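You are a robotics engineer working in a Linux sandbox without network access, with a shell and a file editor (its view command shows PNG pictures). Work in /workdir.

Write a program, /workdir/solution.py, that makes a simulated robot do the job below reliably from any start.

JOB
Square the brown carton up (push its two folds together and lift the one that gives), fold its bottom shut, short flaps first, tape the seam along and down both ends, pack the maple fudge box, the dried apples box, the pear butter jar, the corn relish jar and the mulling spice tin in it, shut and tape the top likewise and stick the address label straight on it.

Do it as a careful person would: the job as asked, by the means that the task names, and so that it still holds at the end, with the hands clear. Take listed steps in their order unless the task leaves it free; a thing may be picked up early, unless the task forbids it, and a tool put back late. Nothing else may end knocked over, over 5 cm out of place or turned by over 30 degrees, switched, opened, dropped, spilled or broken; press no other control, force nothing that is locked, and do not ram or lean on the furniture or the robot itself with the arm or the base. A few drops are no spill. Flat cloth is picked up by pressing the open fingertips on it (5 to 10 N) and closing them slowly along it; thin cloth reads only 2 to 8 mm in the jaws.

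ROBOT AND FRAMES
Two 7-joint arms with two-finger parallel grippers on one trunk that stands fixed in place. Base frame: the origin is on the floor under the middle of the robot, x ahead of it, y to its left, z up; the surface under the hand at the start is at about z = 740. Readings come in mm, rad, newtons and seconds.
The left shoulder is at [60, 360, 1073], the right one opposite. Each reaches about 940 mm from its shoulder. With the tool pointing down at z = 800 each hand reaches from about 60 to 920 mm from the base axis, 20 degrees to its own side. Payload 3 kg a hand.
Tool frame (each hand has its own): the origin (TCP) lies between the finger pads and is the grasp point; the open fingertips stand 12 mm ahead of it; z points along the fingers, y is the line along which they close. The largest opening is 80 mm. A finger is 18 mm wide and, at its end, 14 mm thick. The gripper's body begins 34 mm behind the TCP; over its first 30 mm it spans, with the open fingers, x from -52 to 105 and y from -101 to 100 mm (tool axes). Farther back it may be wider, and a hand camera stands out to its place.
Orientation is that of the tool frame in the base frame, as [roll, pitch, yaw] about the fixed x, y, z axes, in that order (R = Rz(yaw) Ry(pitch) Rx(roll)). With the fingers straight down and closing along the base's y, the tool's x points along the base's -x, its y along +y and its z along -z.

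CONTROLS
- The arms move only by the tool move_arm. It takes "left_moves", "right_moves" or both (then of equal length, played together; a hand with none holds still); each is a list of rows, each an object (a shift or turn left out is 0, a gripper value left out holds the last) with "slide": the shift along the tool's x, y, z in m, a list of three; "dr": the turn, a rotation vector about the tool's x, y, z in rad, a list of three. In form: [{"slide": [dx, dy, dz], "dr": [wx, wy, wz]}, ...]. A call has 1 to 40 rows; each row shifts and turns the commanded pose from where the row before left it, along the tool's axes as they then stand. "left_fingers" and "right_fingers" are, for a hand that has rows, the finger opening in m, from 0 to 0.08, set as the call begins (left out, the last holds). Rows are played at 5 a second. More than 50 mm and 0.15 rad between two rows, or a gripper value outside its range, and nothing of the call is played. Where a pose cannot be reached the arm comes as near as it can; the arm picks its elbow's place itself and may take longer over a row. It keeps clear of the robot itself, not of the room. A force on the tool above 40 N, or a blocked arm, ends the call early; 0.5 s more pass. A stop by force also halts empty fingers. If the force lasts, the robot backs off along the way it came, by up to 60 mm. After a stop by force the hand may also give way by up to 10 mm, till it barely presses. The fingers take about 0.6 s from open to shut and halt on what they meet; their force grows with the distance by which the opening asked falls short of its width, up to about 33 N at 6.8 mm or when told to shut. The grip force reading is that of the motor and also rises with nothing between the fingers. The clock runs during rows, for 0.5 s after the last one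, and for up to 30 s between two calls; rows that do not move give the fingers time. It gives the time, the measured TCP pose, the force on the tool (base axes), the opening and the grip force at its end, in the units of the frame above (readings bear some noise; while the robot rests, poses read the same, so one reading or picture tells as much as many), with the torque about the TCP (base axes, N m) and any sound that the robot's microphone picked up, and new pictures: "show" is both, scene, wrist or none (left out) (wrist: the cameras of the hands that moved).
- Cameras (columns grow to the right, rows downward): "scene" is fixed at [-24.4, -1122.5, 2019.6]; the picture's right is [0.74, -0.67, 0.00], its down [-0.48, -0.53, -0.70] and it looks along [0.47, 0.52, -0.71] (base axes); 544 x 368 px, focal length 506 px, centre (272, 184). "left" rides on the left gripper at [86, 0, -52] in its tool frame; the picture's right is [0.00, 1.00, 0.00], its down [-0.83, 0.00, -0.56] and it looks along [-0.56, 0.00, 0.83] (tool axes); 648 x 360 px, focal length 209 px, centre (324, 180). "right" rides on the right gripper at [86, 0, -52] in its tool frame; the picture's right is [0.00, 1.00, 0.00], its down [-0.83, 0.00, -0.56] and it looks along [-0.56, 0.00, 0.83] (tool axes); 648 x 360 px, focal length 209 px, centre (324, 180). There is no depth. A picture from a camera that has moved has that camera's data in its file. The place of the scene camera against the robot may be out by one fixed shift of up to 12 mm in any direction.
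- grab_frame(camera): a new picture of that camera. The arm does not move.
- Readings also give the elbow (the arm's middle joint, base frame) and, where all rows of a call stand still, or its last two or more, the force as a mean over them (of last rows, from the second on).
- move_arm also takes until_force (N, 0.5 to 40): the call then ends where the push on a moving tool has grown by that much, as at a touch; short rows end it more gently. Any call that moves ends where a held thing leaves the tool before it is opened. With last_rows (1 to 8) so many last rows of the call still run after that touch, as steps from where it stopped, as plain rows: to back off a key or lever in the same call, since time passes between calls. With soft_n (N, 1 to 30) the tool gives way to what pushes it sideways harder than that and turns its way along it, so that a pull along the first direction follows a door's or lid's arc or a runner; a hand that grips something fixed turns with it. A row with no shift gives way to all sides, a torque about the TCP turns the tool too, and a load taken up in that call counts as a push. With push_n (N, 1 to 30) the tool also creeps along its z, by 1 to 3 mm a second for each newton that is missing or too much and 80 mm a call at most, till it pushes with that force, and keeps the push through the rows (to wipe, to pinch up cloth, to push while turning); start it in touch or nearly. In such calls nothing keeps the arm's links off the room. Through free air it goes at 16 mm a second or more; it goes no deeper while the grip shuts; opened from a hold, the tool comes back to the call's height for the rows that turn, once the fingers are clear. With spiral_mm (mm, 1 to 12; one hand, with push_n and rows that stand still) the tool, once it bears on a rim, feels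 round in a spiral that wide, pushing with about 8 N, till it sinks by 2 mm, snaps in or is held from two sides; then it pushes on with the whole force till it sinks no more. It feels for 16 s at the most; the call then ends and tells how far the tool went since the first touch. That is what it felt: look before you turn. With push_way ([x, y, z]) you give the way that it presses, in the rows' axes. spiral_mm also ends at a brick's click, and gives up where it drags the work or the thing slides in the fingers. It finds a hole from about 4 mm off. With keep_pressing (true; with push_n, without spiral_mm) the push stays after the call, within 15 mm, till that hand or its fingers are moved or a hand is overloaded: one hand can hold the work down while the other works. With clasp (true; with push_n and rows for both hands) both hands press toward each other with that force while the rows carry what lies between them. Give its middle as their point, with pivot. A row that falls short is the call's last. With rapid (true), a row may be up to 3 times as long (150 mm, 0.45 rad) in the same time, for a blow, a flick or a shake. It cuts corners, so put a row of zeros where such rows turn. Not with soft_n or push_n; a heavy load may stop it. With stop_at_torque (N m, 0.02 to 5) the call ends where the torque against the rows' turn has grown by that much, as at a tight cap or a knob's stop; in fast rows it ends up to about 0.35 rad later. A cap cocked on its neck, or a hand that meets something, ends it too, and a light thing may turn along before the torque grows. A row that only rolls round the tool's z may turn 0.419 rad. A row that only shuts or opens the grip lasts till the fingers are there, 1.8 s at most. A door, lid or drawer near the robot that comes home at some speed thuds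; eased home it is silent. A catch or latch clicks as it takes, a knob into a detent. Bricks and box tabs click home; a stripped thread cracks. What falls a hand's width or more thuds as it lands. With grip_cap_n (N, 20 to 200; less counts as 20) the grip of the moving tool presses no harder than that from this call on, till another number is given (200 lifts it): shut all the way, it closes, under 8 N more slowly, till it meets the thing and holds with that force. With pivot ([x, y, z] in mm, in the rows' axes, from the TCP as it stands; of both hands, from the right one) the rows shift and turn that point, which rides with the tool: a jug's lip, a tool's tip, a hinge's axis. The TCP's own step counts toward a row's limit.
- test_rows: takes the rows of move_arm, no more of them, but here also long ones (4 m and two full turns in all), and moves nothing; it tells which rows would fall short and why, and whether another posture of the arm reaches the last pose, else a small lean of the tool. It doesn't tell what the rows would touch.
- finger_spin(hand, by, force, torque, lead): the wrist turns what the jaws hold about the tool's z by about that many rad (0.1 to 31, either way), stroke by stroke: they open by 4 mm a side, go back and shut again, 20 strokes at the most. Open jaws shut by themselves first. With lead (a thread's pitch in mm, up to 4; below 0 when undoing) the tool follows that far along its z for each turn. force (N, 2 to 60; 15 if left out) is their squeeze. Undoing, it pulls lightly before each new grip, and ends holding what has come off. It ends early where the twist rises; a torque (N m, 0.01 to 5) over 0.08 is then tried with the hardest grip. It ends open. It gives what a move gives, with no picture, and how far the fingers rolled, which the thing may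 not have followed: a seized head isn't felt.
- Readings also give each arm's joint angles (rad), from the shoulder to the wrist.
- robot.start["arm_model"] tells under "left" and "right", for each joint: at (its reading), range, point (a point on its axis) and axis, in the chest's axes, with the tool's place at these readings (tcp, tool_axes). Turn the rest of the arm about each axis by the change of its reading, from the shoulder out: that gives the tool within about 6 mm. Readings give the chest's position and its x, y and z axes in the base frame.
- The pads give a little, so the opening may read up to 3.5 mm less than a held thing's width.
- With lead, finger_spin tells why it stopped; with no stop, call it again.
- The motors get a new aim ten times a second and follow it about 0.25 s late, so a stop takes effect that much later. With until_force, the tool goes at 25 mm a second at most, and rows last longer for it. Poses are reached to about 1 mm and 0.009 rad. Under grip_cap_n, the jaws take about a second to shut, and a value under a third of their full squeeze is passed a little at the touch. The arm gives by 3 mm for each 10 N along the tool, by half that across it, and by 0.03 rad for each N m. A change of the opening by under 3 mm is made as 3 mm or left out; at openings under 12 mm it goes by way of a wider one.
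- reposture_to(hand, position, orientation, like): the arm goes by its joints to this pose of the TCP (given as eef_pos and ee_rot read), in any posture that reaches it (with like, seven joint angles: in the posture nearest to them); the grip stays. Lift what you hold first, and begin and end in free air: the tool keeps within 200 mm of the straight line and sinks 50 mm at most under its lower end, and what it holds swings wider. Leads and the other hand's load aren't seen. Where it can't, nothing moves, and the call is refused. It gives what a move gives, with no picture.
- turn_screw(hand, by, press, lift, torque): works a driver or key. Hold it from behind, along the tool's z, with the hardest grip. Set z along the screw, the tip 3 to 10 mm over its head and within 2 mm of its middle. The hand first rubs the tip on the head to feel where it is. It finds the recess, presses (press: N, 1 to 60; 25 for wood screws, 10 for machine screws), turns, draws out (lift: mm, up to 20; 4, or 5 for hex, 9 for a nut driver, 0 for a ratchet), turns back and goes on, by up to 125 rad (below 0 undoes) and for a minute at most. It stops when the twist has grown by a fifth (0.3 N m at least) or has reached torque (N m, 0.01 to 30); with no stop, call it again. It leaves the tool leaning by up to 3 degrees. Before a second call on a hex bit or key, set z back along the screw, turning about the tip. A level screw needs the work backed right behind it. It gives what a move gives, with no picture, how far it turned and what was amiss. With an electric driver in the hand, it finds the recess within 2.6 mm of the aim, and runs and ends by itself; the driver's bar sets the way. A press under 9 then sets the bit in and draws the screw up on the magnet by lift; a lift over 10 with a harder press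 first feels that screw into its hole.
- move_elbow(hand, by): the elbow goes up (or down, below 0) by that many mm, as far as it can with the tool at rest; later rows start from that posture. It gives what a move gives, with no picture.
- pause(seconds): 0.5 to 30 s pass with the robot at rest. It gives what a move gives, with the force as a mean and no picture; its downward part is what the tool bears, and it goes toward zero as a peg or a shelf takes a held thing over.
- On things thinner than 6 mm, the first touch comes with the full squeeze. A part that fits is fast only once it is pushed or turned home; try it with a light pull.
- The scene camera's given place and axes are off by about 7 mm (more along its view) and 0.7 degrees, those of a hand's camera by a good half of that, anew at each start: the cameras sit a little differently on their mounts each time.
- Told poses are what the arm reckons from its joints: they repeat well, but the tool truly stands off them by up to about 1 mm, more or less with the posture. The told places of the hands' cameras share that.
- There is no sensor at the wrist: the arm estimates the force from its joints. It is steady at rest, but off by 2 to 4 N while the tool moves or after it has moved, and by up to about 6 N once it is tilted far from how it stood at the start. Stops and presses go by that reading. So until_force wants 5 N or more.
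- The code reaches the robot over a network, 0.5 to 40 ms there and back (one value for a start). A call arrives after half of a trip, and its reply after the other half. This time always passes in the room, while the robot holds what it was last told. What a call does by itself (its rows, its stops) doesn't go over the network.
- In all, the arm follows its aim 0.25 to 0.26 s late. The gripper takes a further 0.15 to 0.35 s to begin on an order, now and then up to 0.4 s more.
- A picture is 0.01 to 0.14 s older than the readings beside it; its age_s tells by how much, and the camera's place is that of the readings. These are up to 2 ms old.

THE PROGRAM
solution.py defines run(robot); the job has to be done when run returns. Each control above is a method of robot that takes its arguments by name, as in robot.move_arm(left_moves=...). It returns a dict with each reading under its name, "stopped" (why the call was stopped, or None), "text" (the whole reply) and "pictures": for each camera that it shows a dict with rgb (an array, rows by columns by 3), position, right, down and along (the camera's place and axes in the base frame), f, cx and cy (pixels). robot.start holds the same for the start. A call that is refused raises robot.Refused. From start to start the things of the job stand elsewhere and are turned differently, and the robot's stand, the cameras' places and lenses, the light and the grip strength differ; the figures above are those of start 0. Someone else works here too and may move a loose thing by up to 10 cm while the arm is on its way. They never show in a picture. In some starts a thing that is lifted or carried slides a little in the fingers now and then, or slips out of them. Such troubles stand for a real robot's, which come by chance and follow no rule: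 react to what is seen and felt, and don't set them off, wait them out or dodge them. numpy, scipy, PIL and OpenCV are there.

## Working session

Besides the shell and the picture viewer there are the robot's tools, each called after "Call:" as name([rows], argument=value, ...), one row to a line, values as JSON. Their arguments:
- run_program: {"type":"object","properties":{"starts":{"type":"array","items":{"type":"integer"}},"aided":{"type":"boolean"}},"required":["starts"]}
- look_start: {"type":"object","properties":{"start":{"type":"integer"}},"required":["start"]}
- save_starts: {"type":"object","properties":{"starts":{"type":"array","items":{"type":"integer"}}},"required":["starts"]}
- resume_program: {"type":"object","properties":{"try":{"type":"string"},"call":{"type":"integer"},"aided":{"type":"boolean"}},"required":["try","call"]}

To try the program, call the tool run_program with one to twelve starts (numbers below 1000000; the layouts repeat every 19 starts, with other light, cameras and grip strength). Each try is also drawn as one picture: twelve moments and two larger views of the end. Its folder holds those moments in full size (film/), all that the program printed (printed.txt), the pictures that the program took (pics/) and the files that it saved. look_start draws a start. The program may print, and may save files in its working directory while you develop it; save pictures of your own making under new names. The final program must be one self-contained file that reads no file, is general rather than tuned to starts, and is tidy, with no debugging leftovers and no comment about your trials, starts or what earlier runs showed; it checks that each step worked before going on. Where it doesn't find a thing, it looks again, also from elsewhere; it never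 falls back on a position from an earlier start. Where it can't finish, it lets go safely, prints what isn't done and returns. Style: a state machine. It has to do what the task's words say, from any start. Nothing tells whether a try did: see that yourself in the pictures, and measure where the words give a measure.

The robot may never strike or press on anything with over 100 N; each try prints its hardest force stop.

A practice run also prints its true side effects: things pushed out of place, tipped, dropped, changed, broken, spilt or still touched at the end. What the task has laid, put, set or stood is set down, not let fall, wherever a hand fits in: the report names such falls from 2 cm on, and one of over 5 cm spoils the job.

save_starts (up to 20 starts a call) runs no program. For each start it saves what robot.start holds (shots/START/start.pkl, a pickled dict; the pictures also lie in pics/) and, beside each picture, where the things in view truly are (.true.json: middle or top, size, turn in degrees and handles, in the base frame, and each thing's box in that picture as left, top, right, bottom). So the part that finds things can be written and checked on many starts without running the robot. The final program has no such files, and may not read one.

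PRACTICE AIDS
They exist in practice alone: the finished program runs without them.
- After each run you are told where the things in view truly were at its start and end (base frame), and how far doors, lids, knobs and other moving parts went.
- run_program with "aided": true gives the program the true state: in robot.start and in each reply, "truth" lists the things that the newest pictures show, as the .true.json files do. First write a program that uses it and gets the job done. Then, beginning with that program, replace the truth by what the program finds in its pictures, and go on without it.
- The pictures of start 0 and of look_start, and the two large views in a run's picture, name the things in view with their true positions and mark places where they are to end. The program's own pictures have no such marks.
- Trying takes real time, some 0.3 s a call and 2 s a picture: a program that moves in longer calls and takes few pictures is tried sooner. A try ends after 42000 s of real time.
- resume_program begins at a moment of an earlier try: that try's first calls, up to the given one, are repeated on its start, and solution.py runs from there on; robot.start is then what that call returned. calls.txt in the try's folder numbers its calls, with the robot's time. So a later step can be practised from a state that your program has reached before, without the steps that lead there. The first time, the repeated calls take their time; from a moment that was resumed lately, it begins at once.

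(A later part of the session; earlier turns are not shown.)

```bash
cd /workdir && cat src/50_plan.py src/45_body.py
```

```text
# ---------------------------------------------------------------- planning

# The carton's yaw when it is stood up, when it is taped and when it is packed.
FIRST_YAW, TAPE_YAW, PACK_YAW = 118.0, 152.0, 163.0
OVERHANG = 34.0
PACK_DEPTH = 10.0
SPARE_OPENING = 15.0
# How a hand may lean to take a good (rolls) or to draw it (pitches): as a rule, and where nothing else will do.
Leans = collections.namedtuple("Leans", "rolls pitches")
PLAIN, STEEP = Leans((0, -12, 12), (0, 10, 20)), Leans((-17, 17), (30, 40))


def flat_solids(frame):
    return [block((-106, -131, 0), (256, 131, 14), frame)]


def flat_room(frame):
    """The room that the lying carton and the fingers at its folds take."""
    return [block((-108, -132, 0), (258, 132, 160), frame), block((-135, -50, 0), (290, 50, 60), frame),
            block((-190, -105, 50), (-108, 105, 160), frame), block((-245, -18, 15), (-108, 18, 160), frame)]


def standing_room(frame):
    return [block((-130, -105, 0), (130, 105, 270), frame)]


def turning_room(frame):
    return [drum(0, 0, 136, 0, 270, frame)]


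def pack_room(frame):
    """The room that the standing carton, its open flaps and the clasping hands take."""
    return [block((-112, -82, 0), (112, 82, 270), frame), block((-106, -156, 45), (106, 156, 135), frame),
            block((-103, -195, 76), (103, 195, 200), frame), block((-18, -225, 0), (18, 225, 80), frame)]


def tape_room(frame):
    """The room that the standing carton and the gun at its far end take."""
    return turning_room(frame) + [block((-320, -32, 15), (-100, 32, 200), frame)]


def clasp_room(frame):
    """The room that the left hand's camera takes when the taped carton is clasped."""
    return [block((-25, -262, 0), (85, -80, 80), frame)]


def open_carton(frame):
    """The carton as it stands while it is packed."""
    carton = Carton(frame, 90)
    carton.upper, carton.lower = [-78, 0, -78, 0], SHUT
    return carton.solids(frame)


def choose_site(room, feeder, xs, ys, yaws):
    """The site nearest to the first x, y and yaw whose room is clear of the feeder."""
    def cost(site):
        x, y, yaw = site
        gap = clearance(room(level(x, y, TABLE, yaw)), feeder, 12.0)
        return abs(x - xs[0]) + abs(y - ys[0]) + 3 * abs(yaw - yaws[0]) - 8 * gap

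    x, y, yaw = min(itertools.product(xs, ys, yaws), key=cost)
    return level(x, y, TABLE, yaw)


def drag_path(start, goal, obstacles):
    """Frames that take the flat carton to its site, as clear of other things as can be."""
    def path_by(shares):
        shift = (goal.p - start.p) * (*shares[:2], 0)
        return [start, level(*(start.p + shift), start.yaw + shares[2] * wrap(goal.yaw - start.yaw)), goal]

    def cost(path):
        frames = [a.toward(b, t) for a, b in zip(path, path[1:]) for t in (0.1, 0.3, 0.5, 0.7, 1)]
        gaps = [clearance(flat_solids(frame), obstacles, 25.0) for frame in frames]
        return sum((25 - gap) ** 2 for gap in gaps) + sum(a.gap(b)[0] for a, b in zip(path, path[1:]))

    return min((path_by(shares) for shares in itertools.product((0.5, 0, 1), repeat=3)), key=cost)[1:]


Grasp = collections.namedtuple("Grasp", "yaw pitch roll depth")


def grasp_pose(good, frame, grasp):
    """The tool pose that takes a good standing at a frame, the fingers some depth down its sides."""
    R = turn(heading(grasp.yaw), grasp.roll) @ down(grasp.yaw, grasp.pitch)
    return tips_at(frame.at(0, 0, good.shape.height - grasp.depth / 2), R, inset=grasp.depth / 2)


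def grasp_room(good, pose, obstacles):
    """The clearance of the open hand as it comes down to a grasp."""
    opening = good.shape.width + SPARE_OPENING
    return min(clearance(hand_solids(opening, pose.moved(EZ * up)), obstacles, 12.0) for up in (0, 35))


def find_grasp(body, hand, good, frame, obstacles, facing, pitches, rolls, depths):
    """The plainest grasp of a good that is clear of the obstacles and in reach, or None."""
    def awkwardness(grasp):
        return abs(wrap(grasp.yaw - facing)) / 8 + abs(grasp.pitch) + 2 * abs(grasp.roll) - 2 * grasp.depth

    yaws = facing + np.arange(0, 360, 15) if good.shape.kind == "drum" else (frame.yaw, frame.yaw + 180)
    options = sorted(itertools.starmap(Grasp, itertools.product(yaws, pitches, rolls, depths)), key=awkwardness)
    best, most = None, 1.5
    for grasp in options:
        pose = grasp_pose(good, frame, grasp)
        room = grasp_room(good, pose, obstacles)
        if room > most and body.reaches(hand, pose) and body.reaches(hand, pose.moved(EZ * 90)):
            best, most = grasp, room + 1
            if room > 5:
                break
    return best


# Where each good goes in the carton, in the order of packing: x, y, the pitch of the hand and its swerve.
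# The boxes fill one row; the round things come down beside them, swerving toward the wall on the way.
SLOTS = {"maple fudge box": (-56, 24, 14, 0), "dried apples box": (59, 23, 12, 0),
         "pear butter jar": (-62, -25, 14, 6), "corn relish jar": (62, -25, 14, 6),
         "mulling spice tin": (-1, -21, -10, 3)}
# The ways tried into a slot: how far along the carton and how far inward.
SLOT_WAYS = ((0, 0), (0, 2), (0, 4), (-7, 2), (7, 2))


class Layout:
    """What stands where on the table, and where the work is done."""

    def __init__(self, body, edges, label, gun, flat, goods):
        self.body = body
        self.front, self.left = edges
        self.label, self.flat = label, flat
        self.gun = self.gun_home = gun
        self.goods = sorted(goods, key=lambda good: list(SLOTS).index(good.name))
        feeder = feeder_solids(label)
        self.flat_site = choose_site(flat_room, feeder, self.front + 131 - OVERHANG - np.arange(0, 25, 8),
                                     np.arange(-125, -200, -10), [-90])
        nearest = self.front + 76
        xs, ys = np.arange(max(nearest, 636), nearest - 1, -5), np.arange(-70, -160, -5)
        self.first_site = choose_site(standing_room, feeder, xs, ys, [FIRST_YAW])
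        xs = np.arange(xs[0], max(nearest - 13, 615), -4)
        self.pack_site = choose_site(pack_room, feeder, xs, ys, PACK_YAW + np.arange(0, 16, 3))
        x = max(nearest, 622)
        self.tape_site = choose_site(tape_room, feeder, [x], x - 792 - np.arange(0, 50, 5), [TAPE_YAW])
        self.kept_free = (flat_room(self.flat_site) + turning_room(self.first_site)
                          + tape_room(self.tape_site) + clasp_room(self.tape_site)
                          + turning_room(self.pack_site) + pack_room(self.pack_site))

    def around(self, frame, reach):
        """The part of the table within reach of a frame."""
        x, y, _ = np.clip(frame.p, (self.front, -900, 0), (950, self.left, TABLE))
        return max(x - reach, self.front), min(x + reach, 950), max(y - reach, -900), min(y + reach, self.left)

    def obstacles(self, but=None):
        """What stands on the table, the carton aside."""
        solids = feeder_solids(self.label) + gun_solids(self.gun)
        for good in self.goods:
            if good is not but and not good.packed:
                solids += good.solids()
        return solids

    def packing_grasp(self, good, carton):
        """How the left hand takes a good when its turn to be packed has come, or None."""
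        later = self.goods[self.goods.index(good) + 1:]
        obstacles = feeder_solids(self.label) + carton
        obstacles += [other.solids()[0] for other in later if not other.packed]
        return find_grasp(self.body, LEFT, good, good.frame, obstacles, PACK_YAW + 90,
                          [SLOTS[good.name][2]], [0], [PACK_DEPTH])

    def hindered(self):
        """The goods that stand in the room of the carton at its packing site, or cannot be taken beside it."""
        carton = open_carton(self.pack_site)
        return [good for good in self.goods if not good.packed
                and (clearance(good.solids(), carton) < 0 or not self.packing_grasp(good, carton))]

    def is_ready(self, good):
        """Whether a good is out of the way and can be packed from where it stands."""
        return (clearance(good.solids(), self.kept_free) > 8
                and self.packing_grasp(good, open_carton(self.pack_site)) is not None)

    def would_be_ready(self, goods, moved, spot):
        moved.frame, before = spot, moved.frame
        ready = all(self.is_ready(good) for good in goods)
        moved.frame = before
        return ready

    def parking_grasp(self, hands, good, frame, obstacles, leans=PLAIN):
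        """The first of these hands that can take a good and its grasp, or None."""
        for hand in hands:
            grasp = find_grasp(self.body, hand, good, frame, obstacles, -40 if hand == LEFT else 30,
                               (0, 10, 20, 30, 40), leans.rolls, (22, 15))
            if grasp:
                return hand, grasp
        return None

    def free_spots(self, good, obstacles, near, yaw):
        """Places with room round them for a good and the fingers, the nearest to a point first."""
        spots = [level(x, y, TABLE, yaw) for x in np.arange(self.front + good.shape.width / 2 + 20, 860, 12)
                 for y in np.arange(self.left - good.shape.length / 2 - 12, -250, -12)]
        spots.sort(key=lambda spot: np.linalg.norm((spot.p - near) * (0.6, 1, 0)))
        for side in (26, 16):
            half = vec(good.shape.length / 2 + 10, good.shape.width / 2 + side, 0)
            for spot in spots:
                if clearance([block(-half, half + (0, 0, 80), spot)], obstacles, 1.0) > 0:
                    yield spot

    def parking_move(self, good, carton, leans):
        """How to carry a good to where it is ready, or to the left hand: (hand, grasp, spot), or None."""
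        obstacles = self.obstacles(but=good) + carton
        hand, grasp = self.parking_grasp(HANDS, good, good.frame, obstacles, leans) or (None, None)
        if hand is None:
            return None
        if hand == LEFT:
            spots = self.free_spots(good, obstacles, self.pack_site.at(40, -330, 0), PACK_YAW + 90)
            spots = (spot for spot in spots if clearance(good.solids(spot), self.kept_free) > 12)
        else:
            spots = self.free_spots(good, obstacles, vec(self.front + 120, 0, TABLE), 0)
        ready = [good] + [other for other in self.goods if not other.packed and self.is_ready(other)]
        for spot in itertools.islice(spots, 200):
            pose = grasp_pose(good, spot, grasp._replace(yaw=spot.yaw, roll=0))
            if grasp_room(good, pose, obstacles) > 5 and self.body.reaches(hand, pose):
                if hand == LEFT and self.would_be_ready(ready, good, spot):
                    return hand, grasp, spot
                if hand == RIGHT and self.parking_grasp([LEFT], good, spot, obstacles):
                    return hand, grasp, spot
        return None

    def low_way(self, hand, good, start, goal, lift, carton):
        """Tool poses that carry a good at some lift over the table and round what stands on it, or None."""
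        obstacles, middle = self.obstacles(but=good) + carton, halfway(hand, start, goal)
        for via in [middle] + [middle.moved(heading(yaw) * mm) for mm in (45, 90) for yaw in range(0, 360, 45)]:
            if via is middle or (via.p[0] > self.front + 50 and via.p[1] < self.left - 40):
                keys = [pose.moved(EZ * lift) for pose in (start, via, goal)]
                poses = [a.toward(b, share) for a, b in zip(keys, keys[1:]) for share in np.linspace(0.125, 1, 8)]
                moving = (good.solids(pose @ start.inv() @ good.frame) + hand_solids(good.shape.width, pose)
                          for pose in poses)
                if all(clearance(parts, obstacles, 6.0) > 5 for parts in moving) and self.body.reaches(hand, keys[1]):
                    return keys
        return None

    def sliding_move(self, good, carton, leans):
        """How to draw a good out of a tight place by its top: (hand, tool pose, shift), or None."""
        obstacles = self.obstacles(but=good) + carton
        shifts = [heading(180 + side) * mm for mm in (55, 80, 105) for side in (0, 30, -30, 60, -60)]
        for shift in shifts:
            way = [good.solids(good.frame.moved(shift * share))[0] for share in (0.5, 1)]
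            if good.frame.p[0] + shift[0] > self.front + 50 and clearance(way, obstacles) > 4:
                if self.parking_grasp(HANDS, good, good.frame.moved(shift), obstacles):
                    break
        else:
            return None
        end = good.frame.R[:, 0] * -np.sign(good.frame.R[0, 0]) * (good.shape.length - good.shape.width) * 0.7
        for pitch, share, hand, side in itertools.product(leans.pitches, (0, 0.6, 1.15), HANDS, (0, 45, -45)):
            point = good.frame.at(0, 0, good.shape.height) + end * share
            yaw = yaw_of(point - self.body.chain[hand].points[1]) + side
            pose = tips_at(point, down(yaw, pitch), edge=9 if pitch else 0)
            fingers = [part for at in (pose, pose.moved(shift)) for part in hand_solids(0, at)]
            if clearance(fingers, obstacles) > 2.5 and self.body.reaches(hand, pose.moved(-EZ * 4)):
                return hand, pose, shift
        return None


# ---------------------------------------------------------------- the robot

REST = {LEFT: Pose((520, 330, 1060), down(0)), RIGHT: Pose((540, -480, 1060), down(0))}
REST_JOINTS = np.radians([0, 0, 0, 130, 0, 50, 0])
MIDDLE_YAW = {LEFT: -75.0, RIGHT: 50.0}
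YAW_RANGE = 150.0


class Trouble(Exception):
    """A step did not work as planned."""


def rows_through(poses):
    """The rows that take a tool from the first of these poses through the others."""
    steps = [a.inv() @ b for a, b in zip(poses, poses[1:])]
    return [{"slide": (step.p / 1000).tolist(), "dr": Rotation.from_matrix(step.R).as_rotvec().tolist()}
            for step in steps]


class Body:
    """The two arms, moved along poses given in the base frame."""

    def __init__(self, robot):
        self.robot = robot
        self.state = robot.start
        self.aim = {hand: self.pose(hand) for hand in HANDS}
        self.sounds = collections.Counter()
        chest = Pose(robot.start["chest position"])
        self.chain = {hand: Chain(robot.start["arm_model"][hand], chest) for hand in HANDS}

    def pose(self, hand):
        R = Rotation.from_euler("xyz", self.state[hand + "_ee_rot"]).as_matrix()
        return Pose(self.state[hand + "_eef_pos"], R)

    def force(self, hand):
        return np.array(self.state[hand + "_contact_force"])

    def width(self, hand):
        return self.state[hand + "_width"]

    def squeezes(self, hand):
        return self.state[hand + "_grasp_force"] > 8

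    def joints(self, hand):
        return np.array(self.state[hand + "_joint angles"])

    def reaches(self, hand, pose, spare=0.0):
        """Whether a hand reaches a pose with so many mm to spare."""
        if abs(wrap(look_yaw(pose) - MIDDLE_YAW[hand])) > YAW_RANGE:
            return False
        chain = self.chain[hand]
        return chain.solve(pose.moved(unit(pose.p - chain.points[1]) * spare), REST_JOINTS) is not None

    def can_go(self, hand, *poses):
        """Asks the robot whether a hand could go through these poses from where it is."""
        answer = self.robot.test_rows(**{hand + "_moves": rows_through([self.aim[hand], *poses])})
        return "fall short" not in answer["text"]

    def solids(self, hand):
        """The gripper, then the wrist and the forearm."""
        tool = self.pose(hand)
        points = self.chain[hand].forward(self.joints(hand))[1]
        forearm = points[3] - points[5]
        return hand_solids(self.width(hand), tool) + [
            drum(0, 0, 55, -270, -100, tool),
            drum(0, 0, 70, -70, np.linalg.norm(forearm), Pose(points[5], axes(forearm, EZ)))]

    def settle(self, *hands):
        """In free air, takes the measured poses as the commanded ones."""
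        for hand in hands:
            self.aim[hand] = self.pose(hand)

    def play(self, tracks, fingers=None, **options):
        """Plays one pose a row for each hand; gives False if a touch that was asked for ended it."""
        count = len(next(iter(tracks.values())))
        for first in range(0, count, 40):
            call = dict(options)
            for hand, poses in tracks.items():
                stretch = poses[first:first + 40]
                call[hand + "_moves"] = rows_through([self.aim[hand], *stretch])
                self.aim[hand] = stretch[-1]
                if fingers and hand in fingers and first == 0:
                    call[hand + "_fingers"] = fingers[hand] / 1000
            self.state = self.robot.move_arm(**call)
            for line in re.findall("^heard.*", self.state["text"], re.MULTILINE):
                self.sounds.update(re.findall("[a-z]+", line))
            short = "short by" in self.state["text"]
            if short or self.state["stopped"]:
                self.settle(*tracks)
                if short or "until_force" not in options:
                    raise Trouble("a move was cut short: %s" % (self.state["stopped"] or "out of reach"))
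                return False
        return True

    def follow(self, paths, step=40.0, swing=8.0, **options):
        """Moves hands through equally many waypoints, by step mm and swing degrees a row at most."""
        tracks = {hand: [] for hand in paths}
        last = {hand: self.aim[hand] for hand in paths}
        for waypoints in zip(*paths.values()):
            gaps = [last[hand].gap(pose) for hand, pose in zip(paths, waypoints)]
            rows = max(1, *(math.ceil(max(mm / step, deg / swing) - 1e-6) for mm, deg in gaps))
            for hand, pose in zip(paths, waypoints):
                tracks[hand] += [last[hand].toward(pose, (i + 1) / rows) for i in range(rows)]
                last[hand] = pose
        return self.play(tracks, **options)

    def together(self, keys, **options):
        """Moves both hands through a list of {hand: pose}."""
        return self.follow({hand: [key[hand] for key in keys] for hand in HANDS}, **options)

    def go(self, hand, *poses, opening=None, **options):
        fingers = None if opening is None else {hand: opening}
        return self.follow({hand: poses}, fingers=fingers, **options)

    def shift(self, hand, by, **options):
        return self.go(hand, self.aim[hand].moved(by), **options)

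    def travel(self, poses, height, **options):
        """Takes one or both hands up to a height, over, and slowly down to these poses."""
        rows = max(1, *(math.ceil((height - pose.p[2]) / 13) for pose in poses.values()))
        paths = {}
        for hand, pose in poses.items():
            first, last = (end.raised(max(end.p[2], height)) for end in (self.aim[hand], pose))
            paths[hand] = [first, halfway(hand, first, last)] + [last.toward(pose, i / rows) for i in range(rows + 1)]
        self.follow(paths, **options)
        self.settle(*poses)

    def rest(self, hand, pose=None, like=REST_JOINTS):
        """Goes by the joints, through free air, to a pose in the usual posture or in one like another."""
        pose = pose or REST[hand]
        solved = self.chain[hand].solve(pose, like)
        self.state = self.robot.reposture_to(
            hand=hand, position=pose.p.tolist(), like=(like if solved is None else solved).tolist(),
            orientation=Rotation.from_matrix(pose.R).as_euler("xyz").tolist())
        self.settle(hand)

    def wait(self, seconds):
        self.state = self.robot.pause(seconds=seconds)

    def grip(self, hand, opening, **options):
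        """Sets the opening with the hand at rest, and gives the width that results."""
        self.play({hand: [self.aim[hand]] * 3}, {hand: opening}, **options)
        return self.width(hand)


def look_yaw(pose):
    """The yaw that a hand faces, as down() takes it."""
    return yaw_of(pose.R[:, 1]) - 90


def halfway(hand, first, last):
    """The pose between two others, the wrist turning the way it can."""
    a, b = (wrap(look_yaw(end) - MIDDLE_YAW[hand]) for end in (first, last))
    return first.swung(first.p, EZ, (b - a) / 2).toward(last.swung(last.p, EZ, (a - b) / 2), 0.5)


class Eyes:
    """The hands' cameras, corrected for their mounts and their colour casts."""

    def __init__(self, body):
        self.body = body
        self.mount = {hand: Pose() for hand in HANDS}
        self.gain = {hand: np.ones(3) for hand in HANDS}

    def shoot(self, hand):
        picture = self.body.robot.grab_frame(camera=hand)["pictures"][hand]
        other = RIGHT if hand == LEFT else LEFT
        return hand, picture, self.body.solids(hand)[:8] + self.body.solids(other)

    def develop(self, shot):
        hand, picture, robot_parts = shot
        view = View(picture, self.mount[hand], self.gain[hand])
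        view.cover(robot_parts)
        return view

    def look(self, *hands, hidden=()):
        views = [self.develop(self.shoot(hand)) for hand in hands]
        for view in views:
            view.cover(hidden)
        return views

    def calibrate(self, shots, tools):
        """Takes shots of the table, each with its tool pose and opening; tells whether it worked."""
        views = [self.develop(shot) for shot in shots]
        mounts = find_mounts([(shot[0], view, *tool) for shot, view, tool in zip(shots, views, tools)])
        if mounts is None:
            return False
        grid = table_grid(np.arange(600, 900, 6), np.arange(-600, 280, 6), TABLE)
        for hand in HANDS:
            wood = np.vstack([view.read(view.rgb, grid)[view.read(view.free, grid) > 0]
                              for shot, view in zip(shots, views) if shot[0] == hand])
            self.mount[hand] = self.mount[hand] @ mounts[hand]
            self.gain[hand] = self.gain[hand] * WOOD / np.median(wood, 0)
        return True
```

```bash
cd /workdir && cat src/60_skills.py | head -300
```

```text
# ---------------------------------------------------------------- skills

# Where the two hands look at the table from: x, y, z, yaw and tilt.
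STATIONS = [((620, 150, 1010, 0, 0), (620, -380, 1010, 0, 0)),
            ((700, 130, 960, -80, -20), (700, -480, 960, -80, -20)),
            ((620, -20, 960, 60, 5), (700, -450, 960, 80, 5)),
            ((600, 270, 940, -25, 0), (670, -600, 950, 0, 0)),
            ((640, 140, 930, -10, 10), (700, -230, 950, 25, 10))]
# Where the gun is turned between lying and hanging, and how it is taken to be towed.
GUN_READY = level(600, -560, TABLE + 35, -10)
GUN_TOWS = [Pose((x, 0, 29.5), down(yaw, pitch))
            for x, yaw, pitch in ((20, 0, 0), (-30, 0, 25), (0, 180, 0), (0, 180, 25))]
# The least force with which the left hand holds the carton while it is taped (N).
HOLDING_PUSH = 11.0
# How hard the roller presses (N), and how far it gives (mm a newton) in the line of the gun and across it.
ROLLER_PUSH, END_GIVE, SIDE_GIVE = 8.5, 0.32, 0.8
USUAL_DEPTH = ROLLER_PUSH * END_GIVE
# How far the tape goes down the far end, and the roller's x when it touches an end.
LEG, ROLLER_OUT = 52.0, HALF_LONG + BOARD + ROLLER_RADIUS
# How far the roller sags for each mm by which the twisting gun pries the jaws open.
TWIST_SAG = 9.5


def other_hand(hand):
    return RIGHT if hand == LEFT else LEFT


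def within(a, b, mm, degrees):
    distance, angle = a.gap(b)
    return distance <= mm and angle <= degrees


def require(condition, otherwise):
    if not condition:
        raise Trouble(otherwise)


class Skills:
    """What the robot knows of the table, and the moves that the steps of the job share."""

    def __init__(self, robot):
        self.body = Body(robot)
        self.eyes = Eyes(self.body)
        self.layout = self.carton = None
        self.opened = 2.0
        self.held = {}
        self.gun_grip, self.gun_stowed = None, True
        self.hanging_joints = REST_JOINTS
        self.idle = np.zeros(3)

    @property
    def free_height(self):
        """A height of the TCP at which a hand passes over everything."""
        return TABLE + (self.carton.top + FLAP + 45 if self.carton else 140 + 1.3 * self.opened)

    def travel(self, poses, **options):
        self.body.travel(poses, self.free_height, **options)

    def stand_by(self, *hands):
        away = {hand: REST[hand] for hand in hands if not within(self.body.aim[hand], REST[hand], 15, 10)}
        if away:
            self.travel(away, fingers=dict.fromkeys(away, 80))
        for hand in away:
            self.body.rest(hand)

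    def visit(self, station):
        """Takes both hands to a station and gives their shots."""
        poses = {hand: Pose((x, y, max(z, self.free_height)), down(yaw, tilt))
                 for hand, (x, y, z, yaw, tilt) in zip(HANDS, station)}
        self.travel(poses, fingers=dict.fromkeys(HANDS, 80))
        return [self.eyes.shoot(hand) for hand in HANDS]

    # ---- after a mishap

    def let_go(self, hands=(RIGHT, LEFT)):
        """Puts back what these hands still hold and takes them clear of everything."""
        body = self.body
        body.wait(1.5)
        body.settle(*hands)
        for hand, (good, _) in list(self.held.items()):
            if not self.holds(hand):
                del self.held[hand]
                self.note_fall(good, body.pose(hand).raised(TABLE).p)
        if self.gun_grip and body.width(RIGHT) < 15:
            self.layout.gun, self.gun_grip = level(*self.held_gun.at(100, 0, 0)[:2], TABLE, 0), None
        for hand in hands:
            if hand in self.held:
                self.put_back(hand)
            elif hand == RIGHT and self.gun_grip:
                self.return_gun()
            elif body.squeezes(hand):
                body.grip(hand, min(80, body.width(hand) + 24))
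            with contextlib.suppress(Trouble):
                body.go(hand, body.aim[hand].ahead(-30), step=20)
            with contextlib.suppress(Trouble):
                body.go(hand, body.aim[hand].raised(max(body.aim[hand].p[2], self.free_height + 60)), step=20)
            body.rest(hand)

    def note_fall(self, good, point):
        """A good that has slipped out lies in the carton, or any way up near a point."""
        good.frame, good.fallen = level(*point, good.frame.yaw), True
        if self.carton and self.carton.lower == SHUT:
            x, y, _ = self.carton.frame.inv() @ point
            good.packed = abs(x) < HALF_LONG and abs(y) < HALF_WIDE - 10

    def look_round(self, stations):
        """Finds the carton and the goods anew."""
        views = [self.eyes.develop(shot) for station in stations for shot in self.visit(station)]
        if self.carton:
            found = [fit(self.carton.solids(), self.carton.frame @ level(0, 0, 0, yaw), views, 160, 20, 10.0)
                     for yaw in (0, -40, 40)]
            self.carton.frame, _ = max(found, key=lambda result: result[1])
            self.watch(dict.fromkeys(range(4), (-110, 93 if self.carton.taped else 70)))
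        else:
            self.see_lying(views, np.arange(2, 100, 12), 110, (0, -28, 28))
        for view in views:
            view.cover(self.carton_room())
        for good in self.layout.goods:
            if not good.packed and (good.fallen or not self.see_good(good, views, 20)):
                good.fallen = True
                require(any(self.see_good(good, views, reach) for reach in (60, 500)),
                        "the %s is not in sight" % good.name)

    # ---- the goods

    def carton_room(self):
        return self.carton.solids(self.carton.frame) if self.carton else flat_solids(self.layout.flat)

    def see_good(self, good, views, reach):
        """Finds a good near where it last stood, by its edges if glare hides its colour; tells whether it did."""
        area, taken = self.layout.around(good.frame, reach), self.layout.obstacles(but=good)
        shapes = [good.upright] + (good.upright.toppled() if good.fallen else [])
        _, frame, shape = max(((*find_good(views, shape, area, taken), shape) for shape in shapes),
                              key=lambda result: result[0])
        if frame is None:
            shape = good.shape
            frame, score = fit(shape.solids(), good.frame, views, 9, 0 if shape.kind == "drum" else 6, keep=2)
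            frame = frame if score > 0.5 else None
        if frame:
            turned = 0 if shape.kind == "drum" else wrap(frame.yaw - good.frame.yaw, 180)
            good.shape, good.frame = shape, level(*frame.p, good.frame.yaw + turned)
        return frame is not None

    def come_over(self, hand, good, pose, opening):
        """Hovers over a good; gives the pose corrected for where it is, or None if it was moved."""
        planned, shape = good.frame, good.shape
        self.travel({hand: pose.raised(pose.p[2] + 50)}, fingers={hand: opening})
        require(self.see_good(good, self.eyes.look(hand), 110), "the %s is not where it was" % good.name)
        stayed = good.shape == shape and within(good.frame, planned, 7, 7)
        return good.frame @ planned.inv() @ pose if stayed else None

    def take(self, hand, good, grasp):
        """Closes a hand on a good; tells whether it did."""
        pose = self.come_over(hand, good, grasp_pose(good, good.frame, grasp), good.shape.width + SPARE_OPENING)
        if pose is None:
            return False
        require(self.body.go(hand, pose.moved(EZ * 50), pose, step=10, until_force=12),
                "the fingers met something over the %s" % good.name)
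        width = self.body.grip(hand, 0, grip_cap_n=20)
        if not -12 < width - good.shape.width < 4:
            self.body.grip(hand, good.shape.width + SPARE_OPENING)
            raise Trouble("the %s is not in the jaws" % good.name)
        self.held[hand] = good, pose
        return True

    def holds(self, hand):
        good, _ = self.held[hand]
        return self.body.width(hand) > good.shape.width - 12

    def load(self, hand):
        """The solids of the good that a hand carries."""
        good, taken_at = self.held[hand]
        return good.solids(self.body.pose(hand) @ taken_at.inv() @ good.frame)

    def release(self, hand, spare):
        good, _ = self.held[hand]
        require(self.holds(hand), "the %s has slipped out" % good.name)
        self.body.grip(hand, good.shape.width + spare, grip_cap_n=200)
        del self.held[hand]

    def set_down(self, hand, pose):
        """Lowers the held good from above a pose till it stands, lets go and rises."""
        self.body.go(hand, pose.moved(EZ * 20), step=15)
        self.body.go(hand, pose.moved(-EZ * 2), step=3, until_force=7)
        self.release(hand, SPARE_OPENING)
        self.body.shift(hand, EZ * 65, step=15)

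    def put_back(self, hand):
        _, taken_at = self.held[hand]
        self.travel({hand: taken_at.moved(EZ * 30)}, step=25)
        self.set_down(hand, taken_at)

    def carry_low(self, hand, goals, lifts):
        """Lifts the held good and takes it over the first goal that it gets to at one of these lifts."""
        (good, _), start = self.held[hand], self.body.aim[hand]
        ways = (self.layout.low_way(hand, good, start, goal, lift, self.carton_room())
                for lift in lifts for goal in goals)
        way = next(filter(None, ways), [])
        self.body.shift(hand, EZ * 25, step=8)
        if way:
            self.body.go(hand, *way, step=25)
        return bool(way)

    def park(self, good, hand, grasp, spot):
        if self.take(hand, good, grasp):
            goal = grasp_pose(good, spot, grasp._replace(yaw=spot.yaw, roll=0))
            if not self.carry_low(hand, [goal], (25, 62, 90)):
                self.travel({hand: goal.moved(EZ * 60)}, step=25)
            self.set_down(hand, goal)
            good.frame, good.parked = spot, True
            require(self.see_good(good, self.eyes.look(hand), 50), "the %s is not where it was put" % good.name)

    def draw_out(self, good, hand, pose, shift):
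        pose = self.come_over(hand, good, pose, 0)
        if pose:
            self.body.go(hand, pose.moved(EZ * 35), pose.moved(EZ * 4), step=10, until_force=12)
            self.body.go(hand, pose.moved(-EZ * 3), pose.moved(shift - EZ * 3), step=4)
            self.body.shift(hand, EZ * 45, step=15)
            good.frame = good.frame.moved(shift / 2)
            require(self.see_good(good, self.eyes.look(hand), 80), "the %s is not where it was drawn" % good.name)

    def make_ready(self, goods):
        """Moves one of these goods toward a place from which it can be packed; tells whether there was a way."""
        ways = (self.layout.parking_move, self.park), (self.layout.sliding_move, self.draw_out)
        for leans, (plan, move), good in itertools.product((PLAIN, STEEP), ways, goods):
            how = plan(good, self.carton_room(), leans)
            if how:
                self.stand_by(other_hand(how[0]))
                move(good, *how)
                return True
        return False

    def make_way(self, goods):
        """Moves a good that the open carton hinders, or first the carton if it leaves the hand no room."""
        if not self.make_ready(goods):
            aside = self.layout.pack_site.moved(-EY * 130)
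            require(not within(self.carton.frame, aside, 25, 8), "there is no way to move the %s" % goods[0].name)
            require(clearance(open_carton(aside), self.layout.obstacles()) > 0, "there is no room for the carton")
            self.carry_by_flap(FAR_END, aside)

    # ---- the carton

    def see_lying(self, views, angles, reach=30, yaws=(0,)):
        """Finds the lying carton and how far it stands open; tells whether it has stayed where it was."""
        before = self.layout.flat
        for yaw in yaws:
            frame, opened, score = find_lying_carton(views, before @ level(0, 0, 0, yaw), angles, reach)
            if score > 0.32:
                break
        require(score > 0.25, "the lying carton is not where it was")
        self.layout.flat, self.opened = frame, opened
        return within(frame, before, 8, 4)

    def see_carton(self, views, flaps=None, skews=(0,)):
        """Measures the standing carton; tells whether it has stayed where it was."""
        before, trial = self.carton.frame, copy.deepcopy(self.carton)
        require(trial.measure(views, 110, flaps or {}, skews) > 0.25, "the carton does not stand where it did")
        vars(self.carton).update(vars(trial))
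        return within(self.carton.frame, before, 8, 4)

    def watch_pose(self, hand):
        """A pose from which a hand looks down at the carton over one of its corners."""
        carton, side = self.carton, 1 if hand == RIGHT else -1
        height = max(carton.top + 130, self.free_height - TABLE)
        return Pose(carton.frame.at(-130 * side, 120 * side, height), down(carton.frame.yaw - 131 + 90 * side))

    def beside(self):
        """A pose from which the right hand looks at the carton and leaves the room over it free."""
        carton = self.carton
        return Pose(carton.frame.at(-30, 270, self.free_height - TABLE), down(carton.inward(RIGHT_SIDE), 15))

    def watch(self, flaps=None, skews=(0,)):
        """Measures the carton from two opposite corners, and gives the views."""
        self.travel({hand: self.watch_pose(hand) for hand in HANDS}, fingers=dict.fromkeys(HANDS, 80))
        views = self.eyes.look(*HANDS)
        self.see_carton(views, flaps, skews)
        return views

    def approach(self, hovers, fingers):
        """Brings hands to poses that go by the carton's place; tells whether it has stayed there."""
        self.travel(hovers, fingers=fingers)
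        return self.see_carton(self.eyes.look(*HANDS))

    def on_flap(self, side, angle, radius, tilt, along=0.0, edge=None):
        """The pose with the fingertips on the outer face of an upper flap, were it at this angle."""
        if edge is None:
            edge = np.interp(angle + tilt - 90, (-8, 8), (-9, 9))
        return tips_at(self.carton.on_flap(side, angle, radius, along), down(self.carton.inward(side), tilt), edge)

    def on_top(self, side, x, y, height, tilt=0.0):
        """The pose with the fingertips over the shut top, the hand leaning toward a side."""
        return tips_at(self.carton.over(x, y, height), down(self.carton.inward(side), tilt), edge=9 if tilt else 0)

    def pinch_flap(self, hand, *poses):
        require(self.body.go(hand, *poses, step=10, until_force=10), "the fingers met the flap's edge")
        require(2 < self.body.grip(hand, 0) < 6, "the flap is not in the jaws")

    def carry_by_flap(self, side, goal):
```

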